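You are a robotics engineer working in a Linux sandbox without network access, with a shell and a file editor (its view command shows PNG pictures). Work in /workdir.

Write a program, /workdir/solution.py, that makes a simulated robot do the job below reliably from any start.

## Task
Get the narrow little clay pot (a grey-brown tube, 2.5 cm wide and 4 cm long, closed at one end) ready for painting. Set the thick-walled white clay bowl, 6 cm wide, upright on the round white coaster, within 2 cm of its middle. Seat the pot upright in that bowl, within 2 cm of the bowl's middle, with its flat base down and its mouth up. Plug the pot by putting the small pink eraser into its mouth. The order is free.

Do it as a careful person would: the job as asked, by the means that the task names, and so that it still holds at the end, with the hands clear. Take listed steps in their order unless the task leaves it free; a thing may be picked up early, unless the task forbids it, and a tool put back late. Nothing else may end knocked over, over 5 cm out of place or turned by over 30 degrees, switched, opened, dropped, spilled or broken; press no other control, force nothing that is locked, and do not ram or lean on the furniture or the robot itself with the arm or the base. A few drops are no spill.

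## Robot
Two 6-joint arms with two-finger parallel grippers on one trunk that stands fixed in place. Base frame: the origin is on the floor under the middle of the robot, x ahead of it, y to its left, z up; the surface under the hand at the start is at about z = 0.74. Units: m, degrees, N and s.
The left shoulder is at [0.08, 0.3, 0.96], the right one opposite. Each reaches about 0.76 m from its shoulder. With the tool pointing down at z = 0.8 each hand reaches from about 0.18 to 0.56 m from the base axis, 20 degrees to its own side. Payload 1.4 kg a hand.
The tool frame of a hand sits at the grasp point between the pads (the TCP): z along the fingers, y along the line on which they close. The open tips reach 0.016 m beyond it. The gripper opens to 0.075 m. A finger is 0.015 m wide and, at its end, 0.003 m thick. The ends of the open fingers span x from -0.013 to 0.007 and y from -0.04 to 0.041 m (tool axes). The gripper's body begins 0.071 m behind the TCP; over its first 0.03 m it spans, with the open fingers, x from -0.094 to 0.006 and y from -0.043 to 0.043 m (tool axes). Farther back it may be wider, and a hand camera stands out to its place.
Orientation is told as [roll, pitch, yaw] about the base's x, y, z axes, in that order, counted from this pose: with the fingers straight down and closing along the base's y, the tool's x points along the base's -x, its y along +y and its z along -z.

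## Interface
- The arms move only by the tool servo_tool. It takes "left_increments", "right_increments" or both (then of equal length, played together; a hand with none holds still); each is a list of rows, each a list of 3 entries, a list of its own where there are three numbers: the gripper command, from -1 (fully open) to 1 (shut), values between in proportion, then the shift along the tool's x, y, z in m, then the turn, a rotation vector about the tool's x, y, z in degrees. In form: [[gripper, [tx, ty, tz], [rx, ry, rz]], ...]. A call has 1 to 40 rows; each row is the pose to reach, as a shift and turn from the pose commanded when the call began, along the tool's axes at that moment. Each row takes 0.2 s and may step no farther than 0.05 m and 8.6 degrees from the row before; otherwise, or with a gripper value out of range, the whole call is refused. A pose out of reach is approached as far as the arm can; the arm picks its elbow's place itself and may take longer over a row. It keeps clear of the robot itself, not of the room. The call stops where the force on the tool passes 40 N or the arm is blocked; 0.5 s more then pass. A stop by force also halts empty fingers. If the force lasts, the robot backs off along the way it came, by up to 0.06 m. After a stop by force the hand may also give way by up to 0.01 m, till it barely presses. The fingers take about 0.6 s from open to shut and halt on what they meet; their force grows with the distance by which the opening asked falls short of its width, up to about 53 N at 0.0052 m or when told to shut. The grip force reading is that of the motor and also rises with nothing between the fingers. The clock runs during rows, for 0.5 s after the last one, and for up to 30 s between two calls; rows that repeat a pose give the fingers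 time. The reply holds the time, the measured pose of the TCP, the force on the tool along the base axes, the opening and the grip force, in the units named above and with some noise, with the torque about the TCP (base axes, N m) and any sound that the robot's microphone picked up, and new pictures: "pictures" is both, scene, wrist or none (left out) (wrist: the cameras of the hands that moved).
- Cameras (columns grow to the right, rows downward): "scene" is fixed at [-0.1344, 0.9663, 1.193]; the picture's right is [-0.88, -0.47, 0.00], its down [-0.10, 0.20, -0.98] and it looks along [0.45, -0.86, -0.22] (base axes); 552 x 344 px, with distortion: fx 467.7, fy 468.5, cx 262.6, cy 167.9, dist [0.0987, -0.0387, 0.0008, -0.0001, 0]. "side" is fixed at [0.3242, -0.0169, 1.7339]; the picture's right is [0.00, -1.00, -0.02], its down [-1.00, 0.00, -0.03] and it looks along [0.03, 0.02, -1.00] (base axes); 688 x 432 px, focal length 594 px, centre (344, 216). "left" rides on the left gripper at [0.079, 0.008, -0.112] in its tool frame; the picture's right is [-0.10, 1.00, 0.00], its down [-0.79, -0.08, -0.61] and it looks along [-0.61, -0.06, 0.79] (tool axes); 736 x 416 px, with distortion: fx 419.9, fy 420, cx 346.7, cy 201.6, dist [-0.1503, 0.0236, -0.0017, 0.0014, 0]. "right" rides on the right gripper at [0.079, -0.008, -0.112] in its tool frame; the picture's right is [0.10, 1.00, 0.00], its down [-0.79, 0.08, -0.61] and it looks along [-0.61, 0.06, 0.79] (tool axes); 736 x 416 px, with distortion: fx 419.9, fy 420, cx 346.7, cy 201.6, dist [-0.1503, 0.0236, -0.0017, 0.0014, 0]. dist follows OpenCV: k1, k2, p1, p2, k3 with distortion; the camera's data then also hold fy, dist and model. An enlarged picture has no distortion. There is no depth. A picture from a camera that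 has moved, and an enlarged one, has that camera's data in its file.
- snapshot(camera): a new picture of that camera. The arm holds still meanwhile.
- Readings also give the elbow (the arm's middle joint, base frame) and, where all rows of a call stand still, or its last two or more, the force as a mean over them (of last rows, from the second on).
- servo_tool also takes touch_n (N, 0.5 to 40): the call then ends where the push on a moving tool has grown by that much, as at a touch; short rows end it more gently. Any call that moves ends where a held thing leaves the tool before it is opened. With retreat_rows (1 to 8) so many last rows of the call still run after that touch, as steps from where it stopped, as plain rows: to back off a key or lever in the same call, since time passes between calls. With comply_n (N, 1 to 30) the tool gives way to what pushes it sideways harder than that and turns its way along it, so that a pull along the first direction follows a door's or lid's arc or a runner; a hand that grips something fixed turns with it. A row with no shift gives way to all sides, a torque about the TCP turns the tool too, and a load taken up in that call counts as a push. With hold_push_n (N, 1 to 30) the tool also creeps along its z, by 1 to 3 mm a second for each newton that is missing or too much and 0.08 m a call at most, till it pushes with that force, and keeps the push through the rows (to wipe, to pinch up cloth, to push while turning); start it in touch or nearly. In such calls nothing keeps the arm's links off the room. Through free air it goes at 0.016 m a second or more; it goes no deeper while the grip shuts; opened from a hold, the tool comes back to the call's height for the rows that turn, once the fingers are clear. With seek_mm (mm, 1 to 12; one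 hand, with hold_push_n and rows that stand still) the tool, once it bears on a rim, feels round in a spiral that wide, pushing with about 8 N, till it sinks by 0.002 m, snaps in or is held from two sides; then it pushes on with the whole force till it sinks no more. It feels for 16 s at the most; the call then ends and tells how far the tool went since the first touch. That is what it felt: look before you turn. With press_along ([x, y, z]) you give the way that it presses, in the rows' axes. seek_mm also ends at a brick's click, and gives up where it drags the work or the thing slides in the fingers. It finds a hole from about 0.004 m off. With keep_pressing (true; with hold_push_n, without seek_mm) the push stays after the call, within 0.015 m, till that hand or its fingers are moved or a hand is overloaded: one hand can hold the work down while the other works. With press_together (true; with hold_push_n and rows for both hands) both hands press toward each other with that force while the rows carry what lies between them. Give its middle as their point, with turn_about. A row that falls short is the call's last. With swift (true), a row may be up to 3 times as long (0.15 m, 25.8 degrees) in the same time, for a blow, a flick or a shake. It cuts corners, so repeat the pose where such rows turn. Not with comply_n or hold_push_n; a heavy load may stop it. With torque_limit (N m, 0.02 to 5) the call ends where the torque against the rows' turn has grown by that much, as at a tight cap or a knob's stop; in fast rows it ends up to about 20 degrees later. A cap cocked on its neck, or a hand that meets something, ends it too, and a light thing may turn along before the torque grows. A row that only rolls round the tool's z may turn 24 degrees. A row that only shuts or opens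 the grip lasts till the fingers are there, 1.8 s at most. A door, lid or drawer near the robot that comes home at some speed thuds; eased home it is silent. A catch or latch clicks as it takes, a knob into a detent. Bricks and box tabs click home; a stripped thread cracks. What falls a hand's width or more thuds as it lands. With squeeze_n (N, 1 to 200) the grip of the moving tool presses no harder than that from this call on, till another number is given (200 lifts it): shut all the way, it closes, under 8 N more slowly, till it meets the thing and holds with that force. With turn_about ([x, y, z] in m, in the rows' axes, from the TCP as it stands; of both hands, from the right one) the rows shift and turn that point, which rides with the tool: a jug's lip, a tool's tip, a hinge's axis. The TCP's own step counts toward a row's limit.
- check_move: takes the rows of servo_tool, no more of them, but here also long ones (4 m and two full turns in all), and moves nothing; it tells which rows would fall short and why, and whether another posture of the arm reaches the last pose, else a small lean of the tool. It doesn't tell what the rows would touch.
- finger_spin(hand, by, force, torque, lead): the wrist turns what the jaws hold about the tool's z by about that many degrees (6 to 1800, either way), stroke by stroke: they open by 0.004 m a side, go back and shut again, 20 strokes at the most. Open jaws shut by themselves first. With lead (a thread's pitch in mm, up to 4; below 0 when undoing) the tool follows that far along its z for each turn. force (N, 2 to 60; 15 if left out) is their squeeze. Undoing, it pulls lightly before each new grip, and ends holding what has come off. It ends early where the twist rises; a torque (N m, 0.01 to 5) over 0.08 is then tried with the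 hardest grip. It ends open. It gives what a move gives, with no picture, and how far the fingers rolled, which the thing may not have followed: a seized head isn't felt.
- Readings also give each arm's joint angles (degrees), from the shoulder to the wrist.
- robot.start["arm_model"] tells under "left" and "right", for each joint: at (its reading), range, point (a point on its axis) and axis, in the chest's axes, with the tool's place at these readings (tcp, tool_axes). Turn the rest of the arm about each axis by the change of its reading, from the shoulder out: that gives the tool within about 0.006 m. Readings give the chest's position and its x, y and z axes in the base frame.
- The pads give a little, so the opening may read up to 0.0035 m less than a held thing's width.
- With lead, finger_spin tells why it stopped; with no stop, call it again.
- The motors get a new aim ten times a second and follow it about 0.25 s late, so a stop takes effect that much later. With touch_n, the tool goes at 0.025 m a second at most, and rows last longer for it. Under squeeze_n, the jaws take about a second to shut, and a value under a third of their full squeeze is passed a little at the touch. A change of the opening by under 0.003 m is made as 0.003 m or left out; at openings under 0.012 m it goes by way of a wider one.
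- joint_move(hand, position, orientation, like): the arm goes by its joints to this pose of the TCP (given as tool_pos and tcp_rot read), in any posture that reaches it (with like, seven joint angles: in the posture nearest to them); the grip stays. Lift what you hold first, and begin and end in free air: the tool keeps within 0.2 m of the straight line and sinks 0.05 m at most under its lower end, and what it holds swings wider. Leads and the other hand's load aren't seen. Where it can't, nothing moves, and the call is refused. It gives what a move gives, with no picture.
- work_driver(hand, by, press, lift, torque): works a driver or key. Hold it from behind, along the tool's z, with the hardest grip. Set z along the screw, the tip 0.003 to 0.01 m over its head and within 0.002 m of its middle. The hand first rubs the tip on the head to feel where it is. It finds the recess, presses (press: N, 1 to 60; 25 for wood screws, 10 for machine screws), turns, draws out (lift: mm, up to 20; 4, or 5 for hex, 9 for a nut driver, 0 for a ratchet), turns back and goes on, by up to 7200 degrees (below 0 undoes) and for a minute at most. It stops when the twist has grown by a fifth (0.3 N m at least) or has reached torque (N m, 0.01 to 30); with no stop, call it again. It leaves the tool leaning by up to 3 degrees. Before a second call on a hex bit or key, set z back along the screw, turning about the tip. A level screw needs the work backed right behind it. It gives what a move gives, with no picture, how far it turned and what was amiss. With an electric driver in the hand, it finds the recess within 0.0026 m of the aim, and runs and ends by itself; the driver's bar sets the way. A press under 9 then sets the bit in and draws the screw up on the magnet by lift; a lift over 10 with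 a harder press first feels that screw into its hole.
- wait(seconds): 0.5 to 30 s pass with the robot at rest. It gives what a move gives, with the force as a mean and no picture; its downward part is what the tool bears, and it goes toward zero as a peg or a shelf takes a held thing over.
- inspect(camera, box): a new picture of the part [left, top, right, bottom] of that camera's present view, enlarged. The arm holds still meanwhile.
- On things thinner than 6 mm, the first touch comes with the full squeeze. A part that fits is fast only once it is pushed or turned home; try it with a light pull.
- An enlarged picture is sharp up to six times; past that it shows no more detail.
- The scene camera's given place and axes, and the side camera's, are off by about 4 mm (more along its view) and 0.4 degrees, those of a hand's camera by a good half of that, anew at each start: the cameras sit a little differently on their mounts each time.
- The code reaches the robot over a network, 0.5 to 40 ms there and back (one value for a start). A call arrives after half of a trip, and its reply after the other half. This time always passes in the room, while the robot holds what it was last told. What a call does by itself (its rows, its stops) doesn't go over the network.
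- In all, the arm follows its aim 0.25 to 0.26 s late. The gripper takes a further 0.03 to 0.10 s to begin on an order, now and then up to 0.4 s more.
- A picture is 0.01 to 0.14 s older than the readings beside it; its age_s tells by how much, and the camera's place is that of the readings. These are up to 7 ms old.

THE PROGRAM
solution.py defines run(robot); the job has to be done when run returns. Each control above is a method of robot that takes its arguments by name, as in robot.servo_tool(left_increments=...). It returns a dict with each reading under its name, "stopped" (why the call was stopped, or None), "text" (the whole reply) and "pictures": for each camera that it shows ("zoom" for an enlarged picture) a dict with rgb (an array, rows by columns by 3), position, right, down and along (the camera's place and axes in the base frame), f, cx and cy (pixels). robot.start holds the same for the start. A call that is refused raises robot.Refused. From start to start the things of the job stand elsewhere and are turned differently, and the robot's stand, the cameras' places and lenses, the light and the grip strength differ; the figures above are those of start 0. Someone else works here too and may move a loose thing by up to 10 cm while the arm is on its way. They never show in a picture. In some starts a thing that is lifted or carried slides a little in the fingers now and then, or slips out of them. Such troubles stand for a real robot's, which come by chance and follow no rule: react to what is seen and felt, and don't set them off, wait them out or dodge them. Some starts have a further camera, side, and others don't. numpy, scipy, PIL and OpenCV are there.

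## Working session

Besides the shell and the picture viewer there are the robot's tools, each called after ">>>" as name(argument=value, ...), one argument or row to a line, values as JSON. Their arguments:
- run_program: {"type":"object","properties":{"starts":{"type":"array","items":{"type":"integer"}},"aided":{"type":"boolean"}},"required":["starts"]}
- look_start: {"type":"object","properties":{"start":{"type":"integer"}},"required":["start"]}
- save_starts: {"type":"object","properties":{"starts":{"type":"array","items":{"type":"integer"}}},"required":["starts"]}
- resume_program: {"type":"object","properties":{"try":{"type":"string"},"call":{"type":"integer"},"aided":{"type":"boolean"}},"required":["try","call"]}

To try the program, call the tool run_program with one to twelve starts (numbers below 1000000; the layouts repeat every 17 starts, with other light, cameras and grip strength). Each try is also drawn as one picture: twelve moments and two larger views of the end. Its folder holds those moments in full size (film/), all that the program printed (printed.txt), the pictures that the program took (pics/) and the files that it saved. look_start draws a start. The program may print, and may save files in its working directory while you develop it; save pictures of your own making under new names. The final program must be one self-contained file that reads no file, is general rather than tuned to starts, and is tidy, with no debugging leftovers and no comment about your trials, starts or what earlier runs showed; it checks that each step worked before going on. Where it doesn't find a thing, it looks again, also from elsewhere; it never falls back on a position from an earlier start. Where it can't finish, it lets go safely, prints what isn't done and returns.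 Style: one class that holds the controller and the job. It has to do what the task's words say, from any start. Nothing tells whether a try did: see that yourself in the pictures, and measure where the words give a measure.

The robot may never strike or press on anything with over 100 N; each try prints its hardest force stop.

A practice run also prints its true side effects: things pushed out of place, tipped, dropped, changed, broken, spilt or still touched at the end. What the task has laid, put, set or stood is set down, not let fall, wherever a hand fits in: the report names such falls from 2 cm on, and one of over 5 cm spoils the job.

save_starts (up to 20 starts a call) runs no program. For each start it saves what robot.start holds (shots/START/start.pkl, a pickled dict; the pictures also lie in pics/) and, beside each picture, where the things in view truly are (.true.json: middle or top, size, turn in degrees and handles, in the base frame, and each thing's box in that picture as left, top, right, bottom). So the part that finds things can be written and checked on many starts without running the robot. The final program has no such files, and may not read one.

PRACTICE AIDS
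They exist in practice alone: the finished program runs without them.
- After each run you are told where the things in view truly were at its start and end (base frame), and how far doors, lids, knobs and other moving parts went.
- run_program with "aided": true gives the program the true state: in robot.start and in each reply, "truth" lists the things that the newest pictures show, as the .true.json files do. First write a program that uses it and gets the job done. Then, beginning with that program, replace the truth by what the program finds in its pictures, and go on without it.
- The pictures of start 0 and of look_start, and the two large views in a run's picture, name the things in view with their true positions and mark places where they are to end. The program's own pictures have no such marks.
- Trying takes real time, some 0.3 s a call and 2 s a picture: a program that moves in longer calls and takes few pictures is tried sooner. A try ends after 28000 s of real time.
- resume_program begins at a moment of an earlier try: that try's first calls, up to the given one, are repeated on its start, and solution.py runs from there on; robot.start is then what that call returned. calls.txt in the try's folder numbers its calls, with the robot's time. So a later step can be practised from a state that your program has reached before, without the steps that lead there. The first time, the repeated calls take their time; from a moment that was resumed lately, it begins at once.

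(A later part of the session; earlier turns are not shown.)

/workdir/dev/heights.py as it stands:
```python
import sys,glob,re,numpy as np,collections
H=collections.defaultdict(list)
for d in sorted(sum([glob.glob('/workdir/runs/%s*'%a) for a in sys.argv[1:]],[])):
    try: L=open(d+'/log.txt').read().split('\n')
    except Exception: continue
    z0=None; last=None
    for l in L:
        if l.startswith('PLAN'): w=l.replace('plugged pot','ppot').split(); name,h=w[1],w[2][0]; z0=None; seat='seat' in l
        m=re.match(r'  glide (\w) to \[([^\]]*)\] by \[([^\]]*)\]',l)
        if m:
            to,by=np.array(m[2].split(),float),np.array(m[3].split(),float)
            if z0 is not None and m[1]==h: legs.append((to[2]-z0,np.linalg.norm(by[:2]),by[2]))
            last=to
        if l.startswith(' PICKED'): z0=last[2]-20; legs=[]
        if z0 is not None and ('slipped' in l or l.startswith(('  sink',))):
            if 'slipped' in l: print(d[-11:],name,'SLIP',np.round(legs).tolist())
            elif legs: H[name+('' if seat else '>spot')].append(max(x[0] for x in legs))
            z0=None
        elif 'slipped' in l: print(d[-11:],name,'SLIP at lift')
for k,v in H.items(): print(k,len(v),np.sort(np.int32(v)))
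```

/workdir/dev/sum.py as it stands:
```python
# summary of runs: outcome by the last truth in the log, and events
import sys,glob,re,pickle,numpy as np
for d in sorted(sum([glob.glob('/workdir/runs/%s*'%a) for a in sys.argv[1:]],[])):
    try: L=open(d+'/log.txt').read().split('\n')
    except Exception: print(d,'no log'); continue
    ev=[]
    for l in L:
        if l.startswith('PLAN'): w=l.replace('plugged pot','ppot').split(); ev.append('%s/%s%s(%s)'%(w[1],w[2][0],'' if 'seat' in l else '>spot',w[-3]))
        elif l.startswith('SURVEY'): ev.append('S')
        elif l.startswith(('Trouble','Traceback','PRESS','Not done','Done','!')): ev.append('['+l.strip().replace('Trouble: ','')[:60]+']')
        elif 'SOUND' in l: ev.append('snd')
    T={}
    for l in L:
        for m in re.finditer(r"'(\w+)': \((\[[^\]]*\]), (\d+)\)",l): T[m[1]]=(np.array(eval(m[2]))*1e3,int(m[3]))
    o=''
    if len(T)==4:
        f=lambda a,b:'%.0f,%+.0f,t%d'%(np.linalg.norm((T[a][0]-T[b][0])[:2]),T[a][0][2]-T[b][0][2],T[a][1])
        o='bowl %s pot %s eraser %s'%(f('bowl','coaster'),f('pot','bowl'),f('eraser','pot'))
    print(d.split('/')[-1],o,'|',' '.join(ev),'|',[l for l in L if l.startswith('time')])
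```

>>> run_program(
  starts=[80,81,82,83,84,90,94,96,107,111,113,124],
  aided=false,
)

```text
start 80: the program ran to its end; ended at 549 s after 398 calls; force stops 0; side effects: none; picture: runs/034_start80/film.png
truly, at the start (base frame, m): clay pinch bowl middle [0.448, 0.234, 0.751], turned 69.0 degrees; round clay coaster middle [0.438, 0.06, 0.744], turned 42.0 degrees; tall clay pot middle [0.469, 0.003, 0.752], turned -5.0 degrees; pink eraser middle [0.58, 0.168, 0.753], turned -56.0 degrees; sanding sponge middle [0.443, 0.373, 0.753]; round sponge middle [0.483, -0.351, 0.754]; front end flap middle [0.568, -0.241, 0.892], turned to 22.0 degrees (shut -90.0, open 22.0); paper towel middle [0.506, 0.246, 0.74], its own corners [[0.433, 0.325, 0.74], [0.441, 0.142, 0.74], [0.596, 0.154, 0.74], [0.56, 0.366, 0.74]], 100% lying open; clay stopper middle [0.461, 0.173, 0.748], turned -90.0 degrees; paper towel middle [0.512, 0.186, 0.741], its own corners [[0.428, 0.32, 0.74], [0.452, 0.012, 0.74], [0.631, 0.093, 0.74], [0.592, 0.331, 0.741]], 100% lying open; small clay dish middle [0.51, 0.147, 0.747], turned -90.0 degrees; emery cloth middle [0.541, 0.45, 0.743], its own corners [[0.491, 0.476, 0.755], [0.447, 0.404, 0.744], [0.658, 0.437, 0.745], [0.624, 0.484, 0.74]], 100% lying open; terracotta clay pack middle [0.46, -0.1, 0.755], turned -90.0 degrees; steel modelling tool middle [0.606, 0.231, 0.743], turned 91.0 degrees; yellow slip cup middle [0.535, -0.121, 0.756], turned -90.0 degrees; clay pack middle [0.628, -0.234, 0.774], turned -85.0 degrees
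truly, at the end (base frame, m): clay pinch bowl middle [0.44, 0.059, 0.757], turned 9.0 degrees; round clay coaster middle [0.439, 0.059, 0.744], turned 42.0 degrees; tall clay pot middle [0.44, 0.059, 0.778], turned -50.0 degrees; pink eraser middle [0.44, 0.059, 0.789], turned 6.0 degrees; sanding sponge middle [0.443, 0.373, 0.753]; round sponge middle [0.483, -0.351, 0.754]; front end flap middle [0.568, -0.241, 0.892], turned to 22.0 degrees (shut -90.0, open 22.0); paper towel middle [0.506, 0.246, 0.74], its own corners [[0.433, 0.325, 0.74], [0.441, 0.142, 0.74], [0.596, 0.154, 0.74], [0.56, 0.366, 0.74]], 100% lying open; clay stopper middle [0.461, 0.173, 0.748], turned -90.0 degrees; emery cloth middle [0.541, 0.45, 0.743], its own corners [[0.491, 0.476, 0.755], [0.447, 0.404, 0.744], [0.658, 0.437, 0.745], [0.624, 0.484, 0.74]], 100% lying open; paper towel middle [0.512, 0.186, 0.741], its own corners [[0.429, 0.32, 0.74], [0.452, 0.012, 0.74], [0.631, 0.093, 0.74], [0.592, 0.331, 0.741]], 100% lying open; small clay dish middle [0.51, 0.147, 0.747], turned -90.0 degrees; terracotta clay pack middle [0.46, -0.1, 0.755], turned -90.0 degrees; steel modelling tool middle [0.606, 0.231, 0.743], turned 91.0 degrees; yellow slip cup middle [0.535, -0.121, 0.756], turned -90.0 degrees; clay pack middle [0.628, -0.234, 0.774], turned -85.0 degrees
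truly, parts that move: front end flap turns from -90 (shut) to 22 (open) degrees: 22 at the start, 22 to 22 on the way, 22 at the end; far side flap turns from -90 (shut) to 26 (open) degrees: 26 at the start, 26 to 26 on the way, 26 at the end; near side flap turns from -90 (shut) to 78 (open) degrees: 78 at the start, 78 to 78 on the way, 78 at the end
Trouble: the eraser did not stay in the pot
Done.
time 1124 cpu 204 mem 378

start 81: the program ran to its end; ended at 396 s after 300 calls; force stops 0; side effects: none; picture: runs/034_start81/film.png
truly, at the start (base frame, m): clay pinch bowl middle [0.467, 0.112, 0.751], turned -90.0 degrees; round clay coaster middle [0.495, -0.015, 0.744], turned -90.0 degrees; tall clay pot middle [0.458, -0.097, 0.753], turned -170.0 degrees; pink eraser middle [0.535, 0.14, 0.753], turned -91.0 degrees; sanding sponge middle [0.443, 0.273, 0.753]; terracotta clay pack middle [0.46, -0.2, 0.755], turned -90.0 degrees; front end flap middle [0.568, -0.341, 0.892], turned to 22.0 degrees (shut -90.0, open 22.0); emery cloth middle [0.541, 0.35, 0.743], its own corners [[0.491, 0.376, 0.755], [0.447, 0.304, 0.744], [0.658, 0.337, 0.745], [0.624, 0.384, 0.74]], 100% lying open; yellow slip cup middle [0.535, -0.221, 0.756], turned -90.0 degrees; round sponge middle [0.483, -0.451, 0.754]; paper towel middle [0.506, 0.146, 0.74], its own corners [[0.433, 0.225, 0.74], [0.441, 0.042, 0.74], [0.596, 0.054, 0.74], [0.56, 0.266, 0.74]], 100% lying open; clay pack middle [0.628, -0.334, 0.774], turned -85.0 degrees; pink sponge middle [0.6, 0.435, 0.756]; clay stopper middle [0.461, 0.073, 0.748], turned -90.0 degrees; paper towel middle [0.512, 0.086, 0.741], its own corners [[0.429, 0.22, 0.74], [0.452, -0.088, 0.74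], [0.631, -0.007, 0.74], [0.592, 0.231, 0.741]], 100% lying open; near side flap middle [0.689, -0.226, 0.871], turned to 78.0 degrees (shut -90.0, open 78.0)
truly, at the end (base frame, m): clay pinch bowl middle [0.492, -0.02, 0.757], turned -60.0 degrees; round clay coaster middle [0.494, -0.016, 0.744], turned -90.0 degrees; tall clay pot middle [0.492, -0.019, 0.778], turned 162.0 degrees; pink eraser middle [0.493, -0.019, 0.796], turned -140.0 degrees; front end flap middle [0.568, -0.341, 0.892], turned to 22.0 degrees (shut -90.0, open 22.0); sanding sponge middle [0.443, 0.273, 0.753]; terracotta clay pack middle [0.46, -0.2, 0.755], turned -90.0 degrees; round sponge middle [0.483, -0.451, 0.754]; emery cloth middle [0.541, 0.35, 0.743], its own corners [[0.491, 0.376, 0.755], [0.447, 0.304, 0.744], [0.658, 0.337, 0.745], [0.624, 0.384, 0.74]], 100% lying open; yellow slip cup middle [0.535, -0.221, 0.756], turned -90.0 degrees; paper towel middle [0.506, 0.146, 0.74], its own corners [[0.433, 0.225, 0.74], [0.441, 0.042, 0.74], [0.596, 0.054, 0.74], [0.56, 0.266, 0.74]], 100% lying open; clay pack middle [0.628, -0.334, 0.774], turned -85.0 degrees; pink sponge middle [0.6, 0.435, 0.756]; clay stopper middle [0.461, 0.073, 0.748], turned -90.0 degrees; near side flap middle [0.689, -0.226, 0.871], turned to 78.0 degrees (shut -90.0, open 78.0); far side flap middle [0.708, -0.407, 0.894], turned to 26.0 degrees (shut -90.0, open 26.0)
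truly, parts that move: front end flap turns from -90 (shut) to 22 (open) degrees: 22 at the start, 22 to 22 on the way, 22 at the end; near side flap turns from -90 (shut) to 78 (open) degrees: 78 at the start, 78 to 78 on the way, 78 at the end; far side flap turns from -90 (shut) to 26 (open) degrees: 26 at the start, 26 to 26 on the way, 26 at the end; back end flap turns from -90 (shut) to 48 (open) degrees: 48 at the start, 48 to 48 on the way, 48 at the end
Done.
time 954 cpu 135 mem 321

start 82: the program ran to its end; ended at 425 s after 320 calls; force stops 0; side effects: none; picture: runs/034_start82/film.png
truly, at the start (base frame, m): clay pinch bowl middle [0.647, 0.316, 0.751], turned -62.0 degrees; round clay coaster middle [0.564, 0.051, 0.744], turned -123.0 degrees; tall clay pot middle [0.556, -0.009, 0.76], turned -73.0 degrees; pink eraser middle [0.6, 0.237, 0.753], turned 161.0 degrees; sanding sponge middle [0.543, 0.373, 0.753]; round sponge middle [0.583, -0.351, 0.754]; clay stopper middle [0.561, 0.173, 0.748], turned -90.0 degrees; paper towel middle [0.606, 0.246, 0.74], its own corners [[0.533, 0.325, 0.74], [0.541, 0.142, 0.74], [0.696, 0.154, 0.74], [0.66, 0.366, 0.74]], 100% lying open; front end flap middle [0.668, -0.241, 0.892], turned to 22.0 degrees (shut -90.0, open 22.0); paper towel middle [0.612, 0.186, 0.741], its own corners [[0.529, 0.32, 0.74], [0.552, 0.012, 0.74], [0.731, 0.093, 0.74], [0.692, 0.331, 0.741]], 100% lying open; terracotta clay pack middle [0.56, -0.1, 0.755], turned -90.0 degrees; small clay dish middle [0.61, 0.147, 0.747], turned -90.0 degrees; emery cloth middle [0.641, 0.45, 0.743], its own corners [[0.591, 0.476, 0.755], [0.547, 0.404, 0.744], [0.758, 0.437, 0.745], [0.724, 0.484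, 0.74]], 100% lying open; yellow slip cup middle [0.635, -0.121, 0.756], turned -90.0 degrees; toothpick middle [0.665, 0.143, 0.742], turned -168.0 degrees; steel modelling tool middle [0.706, 0.231, 0.743], turned 91.0 degrees
truly, at the end (base frame, m): clay pinch bowl middle [0.562, 0.051, 0.757], turned -111.0 degrees; round clay coaster middle [0.564, 0.05, 0.744], turned -123.0 degrees; tall clay pot middle [0.562, 0.052, 0.778], turned -35.0 degrees; pink eraser middle [0.562, 0.052, 0.789], turned 128.0 degrees; sanding sponge middle [0.543, 0.373, 0.753]; round sponge middle [0.583, -0.351, 0.754]; front end flap middle [0.668, -0.241, 0.892], turned to 22.0 degrees (shut -90.0, open 22.0); clay stopper middle [0.561, 0.173, 0.748], turned -90.0 degrees; paper towel middle [0.606, 0.246, 0.74], its own corners [[0.533, 0.325, 0.74], [0.541, 0.142, 0.74], [0.696, 0.154, 0.74], [0.66, 0.366, 0.74]], 100% lying open; emery cloth middle [0.641, 0.45, 0.743], its own corners [[0.591, 0.476, 0.755], [0.547, 0.404, 0.744], [0.758, 0.437, 0.745], [0.724, 0.484, 0.74]], 100% lying open; paper towel middle [0.612, 0.186, 0.741], its own corners [[0.529, 0.32, 0.74], [0.552, 0.012, 0.74], [0.731, 0.093, 0.74], [0.692, 0.331, 0.741]], 100% lying open; terracotta clay pack middle [0.56, -0.1, 0.755], turned -90.0 degrees; small clay dish middle [0.61, 0.147, 0.747], turned -90.0 degrees; yellow slip cup middle [0.635, -0.121, 0.756], turned -90.0 degrees; toothpick middle [0.665, 0.143, 0.742], turned -168.0 degrees; steel modelling tool middle [0.706, 0.231, 0.743], turned 91.0 degrees
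truly, parts that move: front end flap turns from -90 (shut) to 22 (open) degrees: 22 at the start, 22 to 22 on the way, 22 at the end; near side flap turns from -90 (shut) to 78 (open) degrees: 78 at the start, 78 to 78 on the way, 78 at the end; far side flap turns from -90 (shut) to 26 (open) degrees: 26 at the start, 26 to 26 on the way, 26 at the end
Done.
time 937 cpu 128 mem 320

start 83: the program ran to its end; ended at 479 s after 332 calls; force stops 0; side effects: none; picture: runs/034_start83/film.png
truly, at the start (base frame, m): clay pinch bowl middle [0.604, 0.087, 0.751], turned -43.0 degrees; round clay coaster middle [0.505, -0.136, 0.744], turned -147.0 degrees; tall clay pot middle [0.553, -0.193, 0.752], turned -144.0 degrees; pink eraser middle [0.635, -0.006, 0.753], turned 26.0 degrees; terracotta clay pack middle [0.51, -0.3, 0.755], turned -90.0 degrees; sanding sponge middle [0.493, 0.173, 0.753]; yellow slip cup middle [0.585, -0.321, 0.756], turned -90.0 degrees; emery cloth middle [0.591, 0.25, 0.743], its own corners [[0.541, 0.276, 0.755], [0.497, 0.204, 0.744], [0.708, 0.237, 0.745], [0.674, 0.284, 0.74]], 100% lying open; front end flap middle [0.618, -0.441, 0.892], turned to 22.0 degrees (shut -90.0, open 22.0); lump of soft clay middle [0.47, 0.535, 0.766]; pink sponge middle [0.65, 0.335, 0.756]; canvas board middle [0.495, 0.53, 0.746], turned -90.0 degrees; clay roller middle [0.555, 0.53, 0.765], turned -90.0 degrees; round sponge middle [0.533, -0.551, 0.754]; steel pottery rib middle [0.625, -0.139, 0.741], turned -90.0 degrees; clay coil middle [0.608, -0.109, 0.745], turned -132.0 degrees
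truly, at the end (base frame, m): clay pinch bowl middle [0.507, -0.136, 0.757], turned -13.0 degrees; round clay coaster middle [0.505, -0.136, 0.744], turned -147.0 degrees; tall clay pot middle [0.507, -0.136, 0.778], turned 139.0 degrees; pink eraser middle [0.508, -0.136, 0.791], turned 51.0 degrees; terracotta clay pack middle [0.51, -0.3, 0.755], turned -90.0 degrees; front end flap middle [0.618, -0.441, 0.892], turned to 22.0 degrees (shut -90.0, open 22.0); lump of soft clay middle [0.47, 0.535, 0.766]; sanding sponge middle [0.493, 0.173, 0.753]; yellow slip cup middle [0.585, -0.321, 0.756], turned -90.0 degrees; canvas board middle [0.495, 0.53, 0.746], turned -90.0 degrees; emery cloth middle [0.591, 0.25, 0.743], its own corners [[0.541, 0.276, 0.755], [0.497, 0.204, 0.744], [0.708, 0.237, 0.745], [0.674, 0.284, 0.74]], 100% lying open; clay roller middle [0.555, 0.53, 0.765], turned -90.0 degrees; round sponge middle [0.533, -0.551, 0.754]; pink sponge middle [0.65, 0.335, 0.756]; clay pack middle [0.678, -0.434, 0.774], turned -85.0 degrees; near side flap middle [0.739, -0.326, 0.871], turned to 78.0 degrees (shut -90.0, open 78.0)
truly, parts that move: front end flap turns from -90 (shut) to 22 (open) degrees: 22 at the start, 22 to 22 on the way, 22 at the end; near side flap turns from -90 (shut) to 78 (open) degrees: 78 at the start, 78 to 78 on the way, 78 at the end; far side flap turns from -90 (shut) to 26 (open) degrees: 26 at the start, 26 to 26 on the way, 26 at the end
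Done.
time 1071 cpu 166 mem 320

start 84: the program ran to its end; ended at 350 s after 249 calls; force stops 0; side effects: none; picture: runs/034_start84/film.png
truly, at the start (base frame, m): clay pinch bowl middle [0.507, 0.167, 0.751], turned 39.0 degrees; round clay coaster middle [0.535, -0.026, 0.744], turned 88.0 degrees; tall clay pot middle [0.507, -0.097, 0.753], turned -169.0 degrees; pink eraser middle [0.622, 0.086, 0.753], turned -3.0 degrees; sanding sponge middle [0.493, 0.273, 0.753]; terracotta clay pack middle [0.51, -0.2, 0.755], turned -90.0 degrees; front end flap middle [0.618, -0.341, 0.892], turned to 22.0 degrees (shut -90.0, open 22.0); emery cloth middle [0.591, 0.35, 0.743], its own corners [[0.541, 0.376, 0.755], [0.497, 0.304, 0.744], [0.708, 0.337, 0.745], [0.674, 0.384, 0.74]], 100% lying open; round sponge middle [0.533, -0.451, 0.754]; yellow slip cup middle [0.585, -0.221, 0.756], turned -90.0 degrees; paper towel middle [0.556, 0.146, 0.74], its own corners [[0.483, 0.225, 0.74], [0.491, 0.042, 0.74], [0.646, 0.054, 0.74], [0.61, 0.266, 0.74]], 100% lying open; clay stopper middle [0.511, 0.073, 0.748], turned -90.0 degrees; clay pack middle [0.678, -0.334, 0.774], turned -85.0 degrees; paper towel middle [0.562, 0.086, 0.741], its own corners [[0.478, 0.22, 0.741], [0.502, -0.088, 0.74], [0.681, -0.007, 0.74], [0.642, 0.231, 0.741]], 100% lying open; pink sponge middle [0.65, 0.435, 0.756]; small clay dish middle [0.56, 0.047, 0.747], turned -90.0 degrees
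truly, at the end (base frame, m): clay pinch bowl middle [0.536, -0.027, 0.757], turned -54.0 degrees; round clay coaster middle [0.535, -0.026, 0.744], turned 87.0 degrees; tall clay pot middle [0.536, -0.027, 0.778], turned -151.0 degrees; pink eraser middle [0.535, -0.026, 0.789], turned -24.0 degrees; sanding sponge middle [0.493, 0.273, 0.753]; front end flap middle [0.618, -0.341, 0.892], turned to 22.0 degrees (shut -90.0, open 22.0); terracotta clay pack middle [0.51, -0.2, 0.755], turned -90.0 degrees; round sponge middle [0.533, -0.451, 0.754]; emery cloth middle [0.591, 0.35, 0.743], its own corners [[0.541, 0.376, 0.755], [0.497, 0.304, 0.744], [0.708, 0.337, 0.745], [0.674, 0.384, 0.74]], 100% lying open; yellow slip cup middle [0.585, -0.221, 0.756], turned -90.0 degrees; paper towel middle [0.556, 0.146, 0.74], its own corners [[0.483, 0.225, 0.74], [0.491, 0.042, 0.74], [0.646, 0.054, 0.74], [0.61, 0.266, 0.74]], 100% lying open; lump of soft clay middle [0.47, 0.635, 0.766]; clay stopper middle [0.511, 0.073, 0.748], turned -90.0 degrees; pink sponge middle [0.65, 0.435, 0.756]; clay pack middle [0.678, -0.334, 0.774], turned -85.0 degrees; canvas board middle [0.495, 0.63, 0.746], turned -90.0 degrees
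truly, parts that move: front end flap turns from -90 (shut) to 22 (open) degrees: 22 at the start, 22 to 22 on the way, 22 at the end; near side flap turns from -90 (shut) to 78 (open) degrees: 78 at the start, 78 to 78 on the way, 78 at the end; far side flap turns from -90 (shut) to 26 (open) degrees: 26 at the start, 26 to 26 on the way, 26 at the end
Done.
time 839 cpu 112 mem 317

start 90: the program ran to its end; ended at 489 s after 359 calls; force stops 0; side effects: none; picture: runs/034_start90/film.png
truly, at the start (base frame, m): clay pinch bowl middle [0.554, 0.132, 0.751], turned 72.0 degrees; round clay coaster middle [0.58, -0.068, 0.744], turned -104.0 degrees; tall clay pot middle [0.559, -0.116, 0.76], turned -77.0 degrees; pink eraser middle [0.599, 0.194, 0.753], turned -5.0 degrees; sanding sponge middle [0.543, 0.273, 0.753]; terracotta clay pack middle [0.56, -0.2, 0.755], turned -90.0 degrees; round sponge middle [0.583, -0.451, 0.754]; front end flap middle [0.668, -0.341, 0.892], turned to 22.0 degrees (shut -90.0, open 22.0); yellow slip cup middle [0.635, -0.221, 0.756], turned -90.0 degrees; emery cloth middle [0.641, 0.35, 0.743], its own corners [[0.591, 0.376, 0.755], [0.547, 0.304, 0.744], [0.758, 0.337, 0.745], [0.724, 0.384, 0.74]], 100% lying open; paper towel middle [0.606, 0.146, 0.74], its own corners [[0.533, 0.225, 0.74], [0.541, 0.042, 0.74], [0.696, 0.054, 0.74], [0.66, 0.266, 0.74]], 100% lying open; clay stopper middle [0.561, 0.073, 0.748], turned -90.0 degrees; clay pack middle [0.728, -0.334, 0.774], turned -85.0 degrees; paper towel middle [0.612, 0.086, 0.741], its own corners [[0.528, 0.22, 0.74], [0.552, -0.088, 0.74], [0.731, -0.007, 0.74], [0.692, 0.231, 0.741]], 100% lying open; pink sponge middle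 [0.7, 0.435, 0.756]; small clay dish middle [0.61, 0.047, 0.747], turned -90.0 degrees
truly, at the end (base frame, m): clay pinch bowl middle [0.584, -0.069, 0.757], turned 1.0 degrees; round clay coaster middle [0.582, -0.068, 0.744], turned -106.0 degrees; tall clay pot middle [0.583, -0.07, 0.778], turned 52.0 degrees; pink eraser middle [0.582, -0.07, 0.789], turned 54.0 degrees; sanding sponge middle [0.543, 0.273, 0.753]; terracotta clay pack middle [0.56, -0.2, 0.755], turned -90.0 degrees; front end flap middle [0.668, -0.341, 0.892], turned to 22.0 degrees (shut -90.0, open 22.0); round sponge middle [0.583, -0.451, 0.754]; yellow slip cup middle [0.635, -0.221, 0.756], turned -90.0 degrees; emery cloth middle [0.641, 0.35, 0.743], its own corners [[0.591, 0.376, 0.755], [0.547, 0.304, 0.744], [0.758, 0.337, 0.745], [0.724, 0.384, 0.74]], 100% lying open; paper towel middle [0.606, 0.146, 0.74], its own corners [[0.533, 0.225, 0.74], [0.541, 0.042, 0.74], [0.696, 0.054, 0.74], [0.66, 0.266, 0.74]], 100% lying open; clay stopper middle [0.561, 0.073, 0.748], turned -90.0 degrees
truly, parts that move: front end flap turns from -90 (shut) to 22 (open) degrees: 22 at the start, 22 to 22 on the way, 22 at the end; near side flap turns from -90 (shut) to 78 (open) degrees: 78 at the start, 78 to 78 on the way, 78 at the end; far side flap turns from -90 (shut) to 26 (open) degrees: 26 at the start, 26 to 26 on the way, 26 at the end
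Trouble: the bowl slipped from the fingers
Done.
time 1038 cpu 161 mem 357

start 94: the program ran to its end; ended at 408 s after 312 calls; force stops 0; side effects: none; picture: runs/034_start94/film.png
truly, at the start (base frame, m): clay pinch bowl middle [0.628, 0.062, 0.751], turned 96.0 degrees; round clay coaster middle [0.554, -0.102, 0.744], turned -14.0 degrees; tall clay pot middle [0.561, -0.172, 0.76], turned -71.0 degrees; pink eraser middle [0.59, 0.122, 0.753], turned 179.0 degrees; terracotta clay pack middle [0.56, -0.25, 0.755], turned -90.0 degrees; sanding sponge middle [0.543, 0.223, 0.753]; yellow slip cup middle [0.635, -0.271, 0.756], turned -90.0 degrees; emery cloth middle [0.641, 0.3, 0.743], its own corners [[0.591, 0.326, 0.755], [0.547, 0.254, 0.744], [0.758, 0.287, 0.745], [0.724, 0.334, 0.74]], 100% lying open; front end flap middle [0.668, -0.391, 0.892], turned to 22.0 degrees (shut -90.0, open 22.0); round sponge middle [0.583, -0.501, 0.754]; lump of soft clay middle [0.52, 0.585, 0.766]; paper towel middle [0.606, 0.096, 0.74], its own corners [[0.533, 0.175, 0.74], [0.541, -0.008, 0.74], [0.696, 0.004, 0.74], [0.66, 0.216, 0.74]], 100% lying open; pink sponge middle [0.7, 0.385, 0.756]; canvas board middle [0.545, 0.58, 0.746], turned -90.0 degrees; clay stopper middle [0.561, 0.023, 0.748], turned -90.0 degrees; clay pack middle [0.728, -0.384, 0.774], turned -85.0 degrees
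truly, at the end (base frame, m): clay pinch bowl middle [0.554, -0.101, 0.757], turned 96.0 degrees; round clay coaster middle [0.555, -0.101, 0.744], turned -14.0 degrees; tall clay pot middle [0.555, -0.101, 0.778], turned 21.0 degrees; pink eraser middle [0.554, -0.101, 0.788], turned 166.0 degrees; terracotta clay pack middle [0.56, -0.25, 0.755], turned -90.0 degrees; sanding sponge middle [0.543, 0.223, 0.753]; front end flap middle [0.668, -0.391, 0.892], turned to 22.0 degrees (shut -90.0, open 22.0); round sponge middle [0.583, -0.501, 0.754]; yellow slip cup middle [0.635, -0.271, 0.756], turned -90.0 degrees; emery cloth middle [0.641, 0.3, 0.743], its own corners [[0.591, 0.326, 0.755], [0.547, 0.254, 0.744], [0.758, 0.287, 0.745], [0.724, 0.334, 0.74]], 100% lying open; pink sponge middle [0.7, 0.385, 0.756]; paper towel middle [0.606, 0.096, 0.74], its own corners [[0.533, 0.175, 0.74], [0.541, -0.008, 0.74], [0.696, 0.004, 0.74], [0.66, 0.216, 0.74]], 100% lying open; clay pack middle [0.728, -0.384, 0.774], turned -85.0 degrees
truly, parts that move: front end flap turns from -90 (shut) to 22 (open) degrees: 22 at the start, 22 to 22 on the way, 22 at the end; near side flap turns from -90 (shut) to 78 (open) degrees: 78 at the start, 78 to 78 on the way, 78 at the end; far side flap turns from -90 (shut) to 26 (open) degrees: 26 at the start, 26 to 26 on the way, 26 at the end
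Done.
time 896 cpu 130 mem 312

start 96: the program ran to its end; ended at 343 s after 250 calls; force stops 0; side effects: none; picture: runs/034_start96/film.png
truly, at the start (base frame, m): clay pinch bowl middle [0.664, 0.271, 0.751], turned -166.0 degrees; round clay coaster middle [0.544, -0.007, 0.744], turned 40.0 degrees; tall clay pot middle [0.562, -0.066, 0.76], turned -84.0 degrees; pink eraser middle [0.662, 0.139, 0.753], turned 146.0 degrees; sanding sponge middle [0.543, 0.323, 0.753]; round sponge middle [0.583, -0.401, 0.754]; terracotta clay pack middle [0.56, -0.15, 0.755], turned -90.0 degrees; front end flap middle [0.668, -0.291, 0.892], turned to 22.0 degrees (shut -90.0, open 22.0); paper towel middle [0.606, 0.196, 0.74], its own corners [[0.533, 0.275, 0.74], [0.541, 0.092, 0.74], [0.696, 0.104, 0.74], [0.66, 0.316, 0.74]], 100% lying open; clay stopper middle [0.561, 0.123, 0.748], turned -90.0 degrees; emery cloth middle [0.641, 0.4, 0.743], its own corners [[0.591, 0.426, 0.755], [0.547, 0.354, 0.744], [0.758, 0.387, 0.745], [0.724, 0.434, 0.74]], 100% lying open; yellow slip cup middle [0.635, -0.171, 0.756], turned -90.0 degrees; paper towel middle [0.612, 0.136, 0.741], its own corners [[0.529, 0.27, 0.74], [0.552, -0.038, 0.74], [0.731, 0.043, 0.74], [0.692, 0.281, 0.74]], 100% lying open; small clay dish middle [0.61, 0.097, 0.747], turned -90.0 degrees; clay pack middle [0.728, -0.284, 0.774], turned -85.0 degrees; steel modelling tool middle [0.706, 0.181, 0.743], turned 91.0 degrees
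truly, at the end (base frame, m): clay pinch bowl middle [0.544, -0.007, 0.757], turned 134.0 degrees; round clay coaster middle [0.545, -0.007, 0.744], turned 40.0 degrees; tall clay pot middle [0.545, -0.008, 0.778], turned -27.0 degrees; pink eraser middle [0.545, -0.007, 0.789], turned 136.0 degrees; sanding sponge middle [0.543, 0.323, 0.753]; round sponge middle [0.583, -0.401, 0.754]; front end flap middle [0.668, -0.291, 0.892], turned to 22.0 degrees (shut -90.0, open 22.0); terracotta clay pack middle [0.56, -0.15, 0.755], turned -90.0 degrees; emery cloth middle [0.641, 0.4, 0.743], its own corners [[0.591, 0.426, 0.755], [0.547, 0.354, 0.744], [0.758, 0.387, 0.745], [0.724, 0.434, 0.74]], 100% lying open; clay stopper middle [0.561, 0.123, 0.748], turned -90.0 degrees; paper towel middle [0.606, 0.196, 0.74], its own corners [[0.533, 0.275, 0.74], [0.541, 0.092, 0.74], [0.696, 0.104, 0.74], [0.66, 0.316, 0.74]], 100% lying open; yellow slip cup middle [0.635, -0.171, 0.756], turned -90.0 degrees; paper towel middle [0.612, 0.136, 0.741], its own corners [[0.529, 0.27, 0.74], [0.552, -0.038, 0.74], [0.731, 0.043, 0.74], [0.692, 0.281, 0.741]], 100% lying open; clay pack middle [0.728, -0.284, 0.774], turned -85.0 degrees
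truly, parts that move: front end flap turns from -90 (shut) to 22 (open) degrees: 22 at the start, 22 to 22 on the way, 22 at the end; near side flap turns from -90 (shut) to 78 (open) degrees: 78 at the start, 78 to 78 on the way, 78 at the end; far side flap turns from -90 (shut) to 26 (open) degrees: 26 at the start, 26 to 26 on the way, 26 at the end
Done.
time 793 cpu 103 mem 311

start 107: the program ran to its end; ended at 392 s after 278 calls; force stops 0; side effects: none; picture: runs/034_start107/film.png
truly, at the start (base frame, m): clay pinch bowl middle [0.554, 0.132, 0.751], turned 72.0 degrees; round clay coaster middle [0.58, -0.068, 0.744], turned -104.0 degrees; tall clay pot middle [0.559, -0.116, 0.76], turned -77.0 degrees; pink eraser middle [0.599, 0.194, 0.753], turned -5.0 degrees; sanding sponge middle [0.543, 0.273, 0.753]; terracotta clay pack middle [0.56, -0.2, 0.755], turned -90.0 degrees; round sponge middle [0.583, -0.451, 0.754]; front end flap middle [0.668, -0.341, 0.892], turned to 22.0 degrees (shut -90.0, open 22.0); yellow slip cup middle [0.635, -0.221, 0.756], turned -90.0 degrees; emery cloth middle [0.641, 0.35, 0.743], its own corners [[0.591, 0.376, 0.755], [0.547, 0.304, 0.744], [0.758, 0.337, 0.745], [0.724, 0.384, 0.74]], 100% lying open; paper towel middle [0.606, 0.146, 0.74], its own corners [[0.533, 0.225, 0.74], [0.541, 0.042, 0.74], [0.696, 0.054, 0.74], [0.66, 0.266, 0.74]], 100% lying open; clay stopper middle [0.561, 0.073, 0.748], turned -90.0 degrees; paper towel middle [0.612, 0.086, 0.741], its own corners [[0.528, 0.22, 0.74], [0.552, -0.088, 0.74], [0.731, -0.007, 0.74], [0.692, 0.231, 0.741]], 100% lying open; clay pack middle [0.728, -0.334, 0.774], turned -85.0 degrees; pink sponge middle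 [0.7, 0.435, 0.756]; small clay dish middle [0.61, 0.047, 0.747], turned -90.0 degrees
truly, at the end (base frame, m): clay pinch bowl middle [0.581, -0.068, 0.757], turned 12.0 degrees; round clay coaster middle [0.581, -0.068, 0.744], turned -104.0 degrees; tall clay pot middle [0.58, -0.068, 0.778], turned -47.0 degrees; pink eraser middle [0.58, -0.068, 0.789], turned -46.0 degrees; sanding sponge middle [0.543, 0.273, 0.753]; terracotta clay pack middle [0.56, -0.2, 0.755], turned -90.0 degrees; front end flap middle [0.668, -0.341, 0.892], turned to 22.0 degrees (shut -90.0, open 22.0); round sponge middle [0.583, -0.451, 0.754]; emery cloth middle [0.641, 0.35, 0.743], its own corners [[0.591, 0.376, 0.755], [0.547, 0.304, 0.744], [0.758, 0.337, 0.745], [0.724, 0.384, 0.74]], 100% lying open; yellow slip cup middle [0.635, -0.221, 0.756], turned -90.0 degrees; lump of soft clay middle [0.52, 0.635, 0.766]; paper towel middle [0.606, 0.146, 0.74], its own corners [[0.533, 0.225, 0.74], [0.541, 0.042, 0.74], [0.696, 0.054, 0.74], [0.66, 0.266, 0.74]], 100% lying open; canvas board middle [0.545, 0.63, 0.746], turned -90.0 degrees; clay stopper middle [0.561, 0.073, 0.748], turned -90.0 degrees
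truly, parts that move: front end flap turns from -90 (shut) to 22 (open) degrees: 22 at the start, 22 to 22 on the way, 22 at the end; near side flap turns from -90 (shut) to 78 (open) degrees: 78 at the start, 78 to 78 on the way, 78 at the end; far side flap turns from -90 (shut) to 26 (open) degrees: 26 at the start, 26 to 26 on the way, 26 at the end
Trouble: something was in the way of the plugged pot
Done.
time 897 cpu 138 mem 398

start 111: the program ran to its end; ended at 335 s after 252 calls; force stops 0; side effects: none; picture: runs/034_start111/film.png
truly, at the start (base frame, m): clay pinch bowl middle [0.628, 0.062, 0.751], turned 96.0 degrees; round clay coaster middle [0.554, -0.102, 0.744], turned -14.0 degrees; tall clay pot middle [0.561, -0.172, 0.76], turned -71.0 degrees; pink eraser middle [0.59, 0.122, 0.753], turned 179.0 degrees; sanding sponge middle [0.543, 0.223, 0.753]; terracotta clay pack middle [0.56, -0.25, 0.755], turned -90.0 degrees; yellow slip cup middle [0.635, -0.271, 0.756], turned -90.0 degrees; emery cloth middle [0.641, 0.3, 0.743], its own corners [[0.591, 0.326, 0.755], [0.547, 0.254, 0.744], [0.758, 0.287, 0.745], [0.724, 0.334, 0.74]], 100% lying open; front end flap middle [0.668, -0.391, 0.892], turned to 22.0 degrees (shut -90.0, open 22.0); round sponge middle [0.583, -0.501, 0.754]; paper towel middle [0.606, 0.096, 0.74], its own corners [[0.533, 0.175, 0.74], [0.541, -0.008, 0.74], [0.696, 0.004, 0.74], [0.66, 0.216, 0.74]], 100% lying open; lump of soft clay middle [0.52, 0.585, 0.766]; pink sponge middle [0.7, 0.385, 0.756]; canvas board middle [0.545, 0.58, 0.746], turned -90.0 degrees; clay stopper middle [0.561, 0.023, 0.748], turned -90.0 degrees; clay pack middle [0.728, -0.384, 0.774],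 turned -85.0 degrees
truly, at the end (base frame, m): clay pinch bowl middle [0.554, -0.1, 0.757], turned 116.0 degrees; round clay coaster middle [0.555, -0.101, 0.744], turned -14.0 degrees; tall clay pot middle [0.555, -0.1, 0.778], turned 21.0 degrees; pink eraser middle [0.555, -0.1, 0.79], turned 148.0 degrees; terracotta clay pack middle [0.56, -0.25, 0.755], turned -90.0 degrees; sanding sponge middle [0.543, 0.223, 0.753]; front end flap middle [0.668, -0.391, 0.892], turned to 22.0 degrees (shut -90.0, open 22.0); round sponge middle [0.583, -0.501, 0.754]; lump of soft clay middle [0.52, 0.585, 0.766]; yellow slip cup middle [0.635, -0.271, 0.756], turned -90.0 degrees; emery cloth middle [0.641, 0.3, 0.743], its own corners [[0.591, 0.326, 0.755], [0.547, 0.254, 0.744], [0.758, 0.287, 0.745], [0.724, 0.334, 0.74]], 100% lying open; canvas board middle [0.545, 0.58, 0.746], turned -90.0 degrees; clay roller middle [0.605, 0.58, 0.765], turned -90.0 degrees; pink sponge middle [0.7, 0.385, 0.756]; paper towel middle [0.606, 0.096, 0.74], its own corners [[0.533, 0.175, 0.74], [0.541, -0.008, 0.74], [0.696, 0.004, 0.74], [0.66, 0.216, 0.74]], 100% lying open; clay pack middle [0.728, -0.384, 0.774], turned -85.0 degrees
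truly, parts that move: front end flap turns from -90 (shut) to 22 (open) degrees: 22 at the start, 22 to 22 on the way, 22 at the end; near side flap turns from -90 (shut) to 78 (open) degrees: 78 at the start, 78 to 78 on the way, 78 at the end; far side flap turns from -90 (shut) to 26 (open) degrees: 26 at the start, 26 to 26 on the way, 26 at the end
Done.
time 753 cpu 107 mem 319

start 113: the program ran to its end; ended at 423 s after 300 calls; force stops 0; side effects: none; picture: runs/034_start113/film.png
truly, at the start (base frame, m): clay pinch bowl middle [0.664, 0.271, 0.751], turned -166.0 degrees; round clay coaster middle [0.544, -0.007, 0.744], turned 40.0 degrees; tall clay pot middle [0.562, -0.066, 0.76], turned -84.0 degrees; pink eraser middle [0.662, 0.139, 0.753], turned 146.0 degrees; sanding sponge middle [0.543, 0.323, 0.753]; round sponge middle [0.583, -0.401, 0.754]; terracotta clay pack middle [0.56, -0.15, 0.755], turned -90.0 degrees; front end flap middle [0.668, -0.291, 0.892], turned to 22.0 degrees (shut -90.0, open 22.0); paper towel middle [0.606, 0.196, 0.74], its own corners [[0.533, 0.275, 0.74], [0.541, 0.092, 0.74], [0.696, 0.104, 0.74], [0.66, 0.316, 0.74]], 100% lying open; clay stopper middle [0.561, 0.123, 0.748], turned -90.0 degrees; emery cloth middle [0.641, 0.4, 0.743], its own corners [[0.591, 0.426, 0.755], [0.547, 0.354, 0.744], [0.758, 0.387, 0.745], [0.724, 0.434, 0.74]], 100% lying open; yellow slip cup middle [0.635, -0.171, 0.756], turned -90.0 degrees; paper towel middle [0.612, 0.136, 0.741], its own corners [[0.529, 0.27, 0.74], [0.552, -0.038, 0.74], [0.731, 0.043, 0.74], [0.692, 0.281, 0.74]], 100% lying open; small clay dish middle [0.61, 0.097, 0.747], turned -90.0 degrees; clay pack middle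 [0.728, -0.284, 0.774], turned -85.0 degrees; steel modelling tool middle [0.706, 0.181, 0.743], turned 91.0 degrees
truly, at the end (base frame, m): clay pinch bowl middle [0.545, -0.004, 0.757], turned 151.0 degrees; round clay coaster middle [0.544, -0.006, 0.744], turned 40.0 degrees; tall clay pot middle [0.547, -0.005, 0.779], turned -32.0 degrees; pink eraser middle [0.547, -0.004, 0.789], turned 150.0 degrees; sanding sponge middle [0.543, 0.323, 0.753]; round sponge middle [0.583, -0.401, 0.754]; front end flap middle [0.668, -0.291, 0.892], turned to 22.0 degrees (shut -90.0, open 22.0); terracotta clay pack middle [0.56, -0.15, 0.755], turned -90.0 degrees; emery cloth middle [0.641, 0.4, 0.743], its own corners [[0.591, 0.426, 0.755], [0.547, 0.354, 0.744], [0.758, 0.387, 0.745], [0.724, 0.434, 0.74]], 100% lying open; clay stopper middle [0.561, 0.123, 0.748], turned -90.0 degrees; paper towel middle [0.606, 0.196, 0.74], its own corners [[0.533, 0.275, 0.74], [0.541, 0.092, 0.74], [0.696, 0.104, 0.74], [0.66, 0.316, 0.74]], 100% lying open; yellow slip cup middle [0.635, -0.171, 0.756], turned -90.0 degrees; paper towel middle [0.612, 0.136, 0.741], its own corners [[0.529, 0.27, 0.74], [0.552, -0.038, 0.74], [0.731, 0.043, 0.74], [0.692, 0.281, 0.741]], 100% lying open; clay pack middle [0.728, -0.284, 0.774], turned -85.0 degrees; lump of soft clay middle [0.52, 0.685, 0.766]
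truly, parts that move: front end flap turns from -90 (shut) to 22 (open) degrees: 22 at the start, 22 to 22 on the way, 22 at the end; near side flap turns from -90 (shut) to 78 (open) degrees: 78 at the start, 78 to 78 on the way, 78 at the end; far side flap turns from -90 (shut) to 26 (open) degrees: 26 at the start, 26 to 26 on the way, 26 at the end
Trouble: the bowl slipped from the fingers
Done.
time 918 cpu 141 mem 358

start 124: the program ran to its end; ended at 399 s after 318 calls; force stops 0; side effects: none; picture: runs/034_start124/film.png
truly, at the start (base frame, m): clay pinch bowl middle [0.554, 0.132, 0.751], turned 72.0 degrees; round clay coaster middle [0.58, -0.068, 0.744], turned -104.0 degrees; tall clay pot middle [0.559, -0.116, 0.76], turned -77.0 degrees; pink eraser middle [0.599, 0.194, 0.753], turned -5.0 degrees; sanding sponge middle [0.543, 0.273, 0.753]; terracotta clay pack middle [0.56, -0.2, 0.755], turned -90.0 degrees; round sponge middle [0.583, -0.451, 0.754]; front end flap middle [0.668, -0.341, 0.892], turned to 22.0 degrees (shut -90.0, open 22.0); yellow slip cup middle [0.635, -0.221, 0.756], turned -90.0 degrees; emery cloth middle [0.641, 0.35, 0.743], its own corners [[0.591, 0.376, 0.755], [0.547, 0.304, 0.744], [0.758, 0.337, 0.745], [0.724, 0.384, 0.74]], 100% lying open; paper towel middle [0.606, 0.146, 0.74], its own corners [[0.533, 0.225, 0.74], [0.541, 0.042, 0.74], [0.696, 0.054, 0.74], [0.66, 0.266, 0.74]], 100% lying open; clay stopper middle [0.561, 0.073, 0.748], turned -90.0 degrees; paper towel middle [0.612, 0.086, 0.741], its own corners [[0.528, 0.22, 0.74], [0.552, -0.088, 0.74], [0.731, -0.007, 0.74], [0.692, 0.231, 0.741]], 100% lying open; clay pack middle [0.728, -0.334, 0.774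], turned -85.0 degrees; pink sponge middle [0.7, 0.435, 0.756]; small clay dish middle [0.61, 0.047, 0.747], turned -90.0 degrees
truly, at the end (base frame, m): clay pinch bowl middle [0.581, -0.067, 0.757], turned -9.0 degrees; round clay coaster middle [0.581, -0.068, 0.744], turned -104.0 degrees; tall clay pot middle [0.581, -0.067, 0.778], turned -45.0 degrees; pink eraser middle [0.58, -0.068, 0.789], turned -80.0 degrees; sanding sponge middle [0.543, 0.273, 0.753]; terracotta clay pack middle [0.56, -0.2, 0.755], turned -90.0 degrees; front end flap middle [0.668, -0.341, 0.892], turned to 22.0 degrees (shut -90.0, open 22.0); round sponge middle [0.583, -0.451, 0.754]; emery cloth middle [0.641, 0.35, 0.743], its own corners [[0.591, 0.376, 0.755], [0.547, 0.304, 0.744], [0.758, 0.337, 0.745], [0.724, 0.384, 0.74]], 100% lying open; yellow slip cup middle [0.635, -0.221, 0.756], turned -90.0 degrees; paper towel middle [0.606, 0.146, 0.74], its own corners [[0.533, 0.225, 0.74], [0.541, 0.042, 0.74], [0.696, 0.054, 0.74], [0.66, 0.266, 0.74]], 100% lying open; clay stopper middle [0.561, 0.073, 0.748], turned -90.0 degrees
truly, parts that move: front end flap turns from -90 (shut) to 22 (open) degrees: 22 at the start, 22 to 22 on the way, 22 at the end; near side flap turns from -90 (shut) to 78 (open) degrees: 78 at the start, 78 to 78 on the way, 78 at the end; far side flap turns from -90 (shut) to 26 (open) degrees: 26 at the start, 26 to 26 on the way, 26 at the end
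Done.
time 910 cpu 125 mem 317
```

```bash
cd /workdir; python dev/sum.py 034 | cut -c1-260; python dev/heights.py 034; echo; grep -n -B22 -A22 "Trouble" runs/034_start80/log.txt | cut -c1-190
```

```text
034_start107  | S pot/l>spot(-0.06) eraser/l(0.63) bowl/l(0.04) ppot/l(1.10) [something was in the way of the plugged pot] S [Done.] | ['time 897 cpu 138 mem 398']
034_start111  | S pot/r>spot(-0.02) eraser/l(0.93) bowl/l(0.02) ppot/r(1.22) ppot/r(1.21) [Done.] | ['time 753 cpu 107 mem 319']
034_start113  | S pot/l>spot(0.20) eraser/l(0.57) bowl/l(0.92) [the bowl slipped from the fingers] S bowl/l(0.85) ppot/l(0.37) ppot/r(1.19) [Done.] | ['time 918 cpu 141 mem 358']
034_start124  | S pot/l>spot(0.17) eraser/l(0.80) bowl/l(0.79) ppot/l(1.10) [Done.] | ['time 910 cpu 125 mem 317']
034_start80  | S pot/l>spot(0.60) pot/l>spot(0.86) eraser/l(0.64) [the eraser did not stay in the pot] S bowl/l(1.20) ppot/l(1.25) ppot/l(1.21) ppot/l(1.25) [Done.] | ['time 1124 cpu 204 mem 378']
034_start81  | S pot/r>spot(0.43) eraser/l(0.83) bowl/l(1.13) ppot/l(1.20) ppot/r(1.20) ppot/r(1.21) [Done.] | ['time 954 cpu 135 mem 321']
034_start82  | S pot/l>spot(0.82) eraser/l(1.00) bowl/l(1.05) ppot/l(1.19) ppot/l(1.17) ppot/r(1.12) [Done.] | ['time 937 cpu 128 mem 320']
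034_start83  | S pot/r>spot(0.23) pot/l>spot(0.57) pot/l>spot(0.74) eraser/r>spot(0.80) eraser/r(1.02) bowl/l(0.30) ppot/r(1.21) [Done.] | ['time 1071 cpu 166 mem 320']
034_start84  | S pot/l>spot(0.38) eraser/l(0.62) bowl/l(1.05) ppot/l(1.19) ppot/r(1.17) [Done.] | ['time 839 cpu 112 mem 317']
034_start90  | S pot/l>spot(-0.02) eraser/l(0.93) bowl/l(0.69) [the bowl slipped from the fingers] S bowl/l(0.29) ppot/r(1.17) ppot/l(0.91) ppot/r(1.07) [Done.] | ['time 1038 cpu 161 mem 357']
034_start94  | S pot/r>spot(0.04) eraser/l>spot(0.73) eraser/r(0.94) bowl/l(0.04) ppot/r(1.19) ppot/r(1.19) [Done.] | ['time 896 cpu 130 mem 312']
034_start96  | S pot/l>spot(0.21) eraser/l(0.53) bowl/l(0.86) ppot/l(1.17) ppot/r(1.18) [Done.] | ['time 793 cpu 103 mem 311']
34_start113 bowl SLIP [[20.0, 0.0, 5.0], [30.0, 296.0, 14.0]]
034_start90 bowl SLIP at lift
pot>spot 15 [20 28 33 33 34 36 42 45 47 47 48 48 49 50 51]
eraser 12 [62 62 63 63 63 63 63 63 63 63 64 64]
bowl 12 [28 29 29 29 29 30 30 30 30 32 34 61]
ppot 25 [29 30 30 30 30 31 31 31 31 31 32 33 33 46 47 47 48 48 48 48 48 49 49 49
 49]
eraser>spot 2 [24 26]

102-   look l [0.6 0.  0.5] 0.1 r [ 0.1 -0.3  0. ] 0.0 
103-    fit#25 eraser share 0.96 n 36 moved [-0.   0.   0.2] turned 2.8 tilt 3.5 base [536.5 225.2  61.7]
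104-    fit#27 pot share 0.79 n 45 moved [0.4 0.3 0.3] turned 1.2 tilt 1.2 base [535.3 224.2   0.3]
105-  glide l to [533.8 221.8  75. ] by [  0.8  -0.5 -17.2] miss [ 0.5 -0.9  1.9] 0.3 F [-6.3  2.6  0.8] w 14.9  
106-  settle l by [  0.8  -0.5 -17.2] miss [-0.1 -0.2 -0.8] 0.6 calls 6
107-   look l [ 0.2 -0.4  0.6] 0.1 r [-0.1 -0.2  0. ] 0.0 
108-    fit#29 eraser share 0.86 n 35 moved [ 0.  -1.2 -0.2] turned 0.9 tilt 2.3 base [536.  222.2  43.8]
109-    fit#31 pot share 0.64 n 55 moved [-0.5  0.5  0.1] turned 0.9 tilt 0.9 base [535.4 224.4   0.1]
110-  settle l by [-2.4  3.2  0.2] miss [ 0.2 -0.2 -0.6] 1.0 calls 4
111-   look l [-0.1 -0.4 -0.1] 0.1 r [-0.  -0.1  0. ] 0.0 
112-    fit#33 eraser share 0.80 n 35 moved [ 0.   0.1 -0.1] turned 1.1 tilt 2.7 base [535.2 224.6  43.4]
113-    fit#35 pot share 0.70 n 46 moved [ 0.5 -0.3  0.2] turned 0.9 tilt 0.9 base [535.3 224.3   0.2]
114-  settle l by [ 2.1 -0.1  1. ] miss [-0.3 -0.3 -1.2] 2.5 calls 6
115-   look l [0.1 0.1 0.1] 0.1 r [-0.  -0.1  0. ] 0.1 
116-    fit#37 eraser share 0.81 n 36 moved [-0.   0.  -0.2] turned 1.1 tilt 1.6 base [536.1 223.7  42.9]
117-    fit#39 pot share 0.66 n 52 moved [ 0.1 -0.1  0.2] turned 1.5 tilt 1.5 base [535.2 223.9   0.2]
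118-  sink -4.0 [ 1.1 -0.8 10.6] [-0.1  0.2  6.4] [ 0.  -0.4  3.2] [-0.5  0.2 -0.6] [ 1.2 -0.4 -3.5] [ 1.  -0.8 -4. ]
119-  fingers l 32.0 -> 32.0 force 0.1 
120-  glide l to [534.5 222.3 104.9] by [ 0.  0. 45.] miss [-0.1  0.2 -0.1] 0.0 F [-0.6  0.1 -2.4] w 32.0  
121-   look l [ 0.   0.1 -0. ] 0.1 r [-0.  0. -0.] 0.0 
122-    fit#41 pot share 0.87 n 68 moved [ 0.1 -0.7  0.5] turned 0.8 tilt 0.8 base [536.  223.3   0.5]
123-   plug top None
124:Trouble: the eraser did not stay in the pot
125-  glide l to [534.5 222.5 149.8] by [ 0.  0. 45.] miss [ 0.3  0.1 -1. ] 0.1 F [ 0.  -0.2 -1.9] w 32.0  
126-   find bowl True | 0.61-0.06 n697 [449 237 749] t1 | 0.30-0.12 n711 [459 375 756] t0 | 0.34-0.21 n724 [702 337 750] t0
127-   find coaster True | 0.64-0.04 n950 [441  63 743] t0 | 0.26-0.20 n701 [447 238 743] t0 | 0.23-0.20 n602 [447 228 743] t1
128-   find pot True | 0.59-0.10 n947 [535 223 760] t0 | 0.60-0.29 n1012 [535 222 759] t178 | 0.33-0.19 n465 [456 240 751] t90
129-   plug top 41.0
130-SURVEY {'bowl': array([449.7, 237.2, 749.7]), 'coaster': array([441.5,  63. , 743.4]), 'plugged pot': array([535.6, 223.5, 764.7])} seats {'left': array([-2.3, -0.9,  0.5]), 'right': arr
131-PLAN bowl left lean 5 z [0.08, 0.05, -1.0] -> seat v 1.20 t 286
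132-  glide r to [ 330. -340.  240.] by [-191.5  -64.6  -21. ] miss [-1.1  0.6  0.9] 0.5 F [4.1 1.  1.3] w 74.9  
133-  fingers l 73.2 -> 74.6 force 0.1 
134-  glide l to [448.2 236.1  66.7] by [ -71.   -39.7 -198.3] miss [-0.5  2.3  0.6] 0.2 F [-5.5  1.9  1. ] w 74.6  
135-   look l [-0.8  0.8 -0.3] 0.3 
136-    fit#43 bowl share 0.58 n 126 moved [-0.3 -0.4  0. ] turned 0.2 tilt 0.2 base [449.5 236.8   0. ]
137-  glide l to [448.  235.7  39.9] by [  1.2  -3.6 -27.1] miss [-0.2  1.1  0.6] 0.1 F [1.2 0.8 1.1] w 74.6  
138-  settle l by [  1.2  -3.6 -27.1] miss [-0.2  1.1  0.6] 0.1 calls 1
139-   look l [-0.1 -0.  -0.2] 0.1 
140-    fit#44 bowl share 0.56 n 123 moved [-0.1  0.3  0.1] turned 0.2 tilt 0.2 base [449.4 237.1   0.1]
141-  glide l to [447.9 236.   22. ] by [  0.2  -0.8 -18.3] miss [0.7 0.4 0.4] 0.0 F [0.3 0.9 2.5] w 74.6  
142-  settle l by [  0.2  -0.8 -18.3] miss [0.7 0.4 0.4] 0.0 calls 1
143-   look l [-0.1  0.  -0.1] 0.0 
144-    fit#45 bowl share 0.62 n 121 moved [ 0.3 -0.9  0. ] turned 0.2 tilt 0.2 base [449.6 236.2   0. ]
145-  fingers l 0.0 -> 57.8 force 16.4 
146-  glide l to [449.  236.7  43.9] by [ 0.  0. 20.] miss [ 0.   0.2 -0. ] 0.1 F [ 0.7 -0.3 -2.3] w 57.8  
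```

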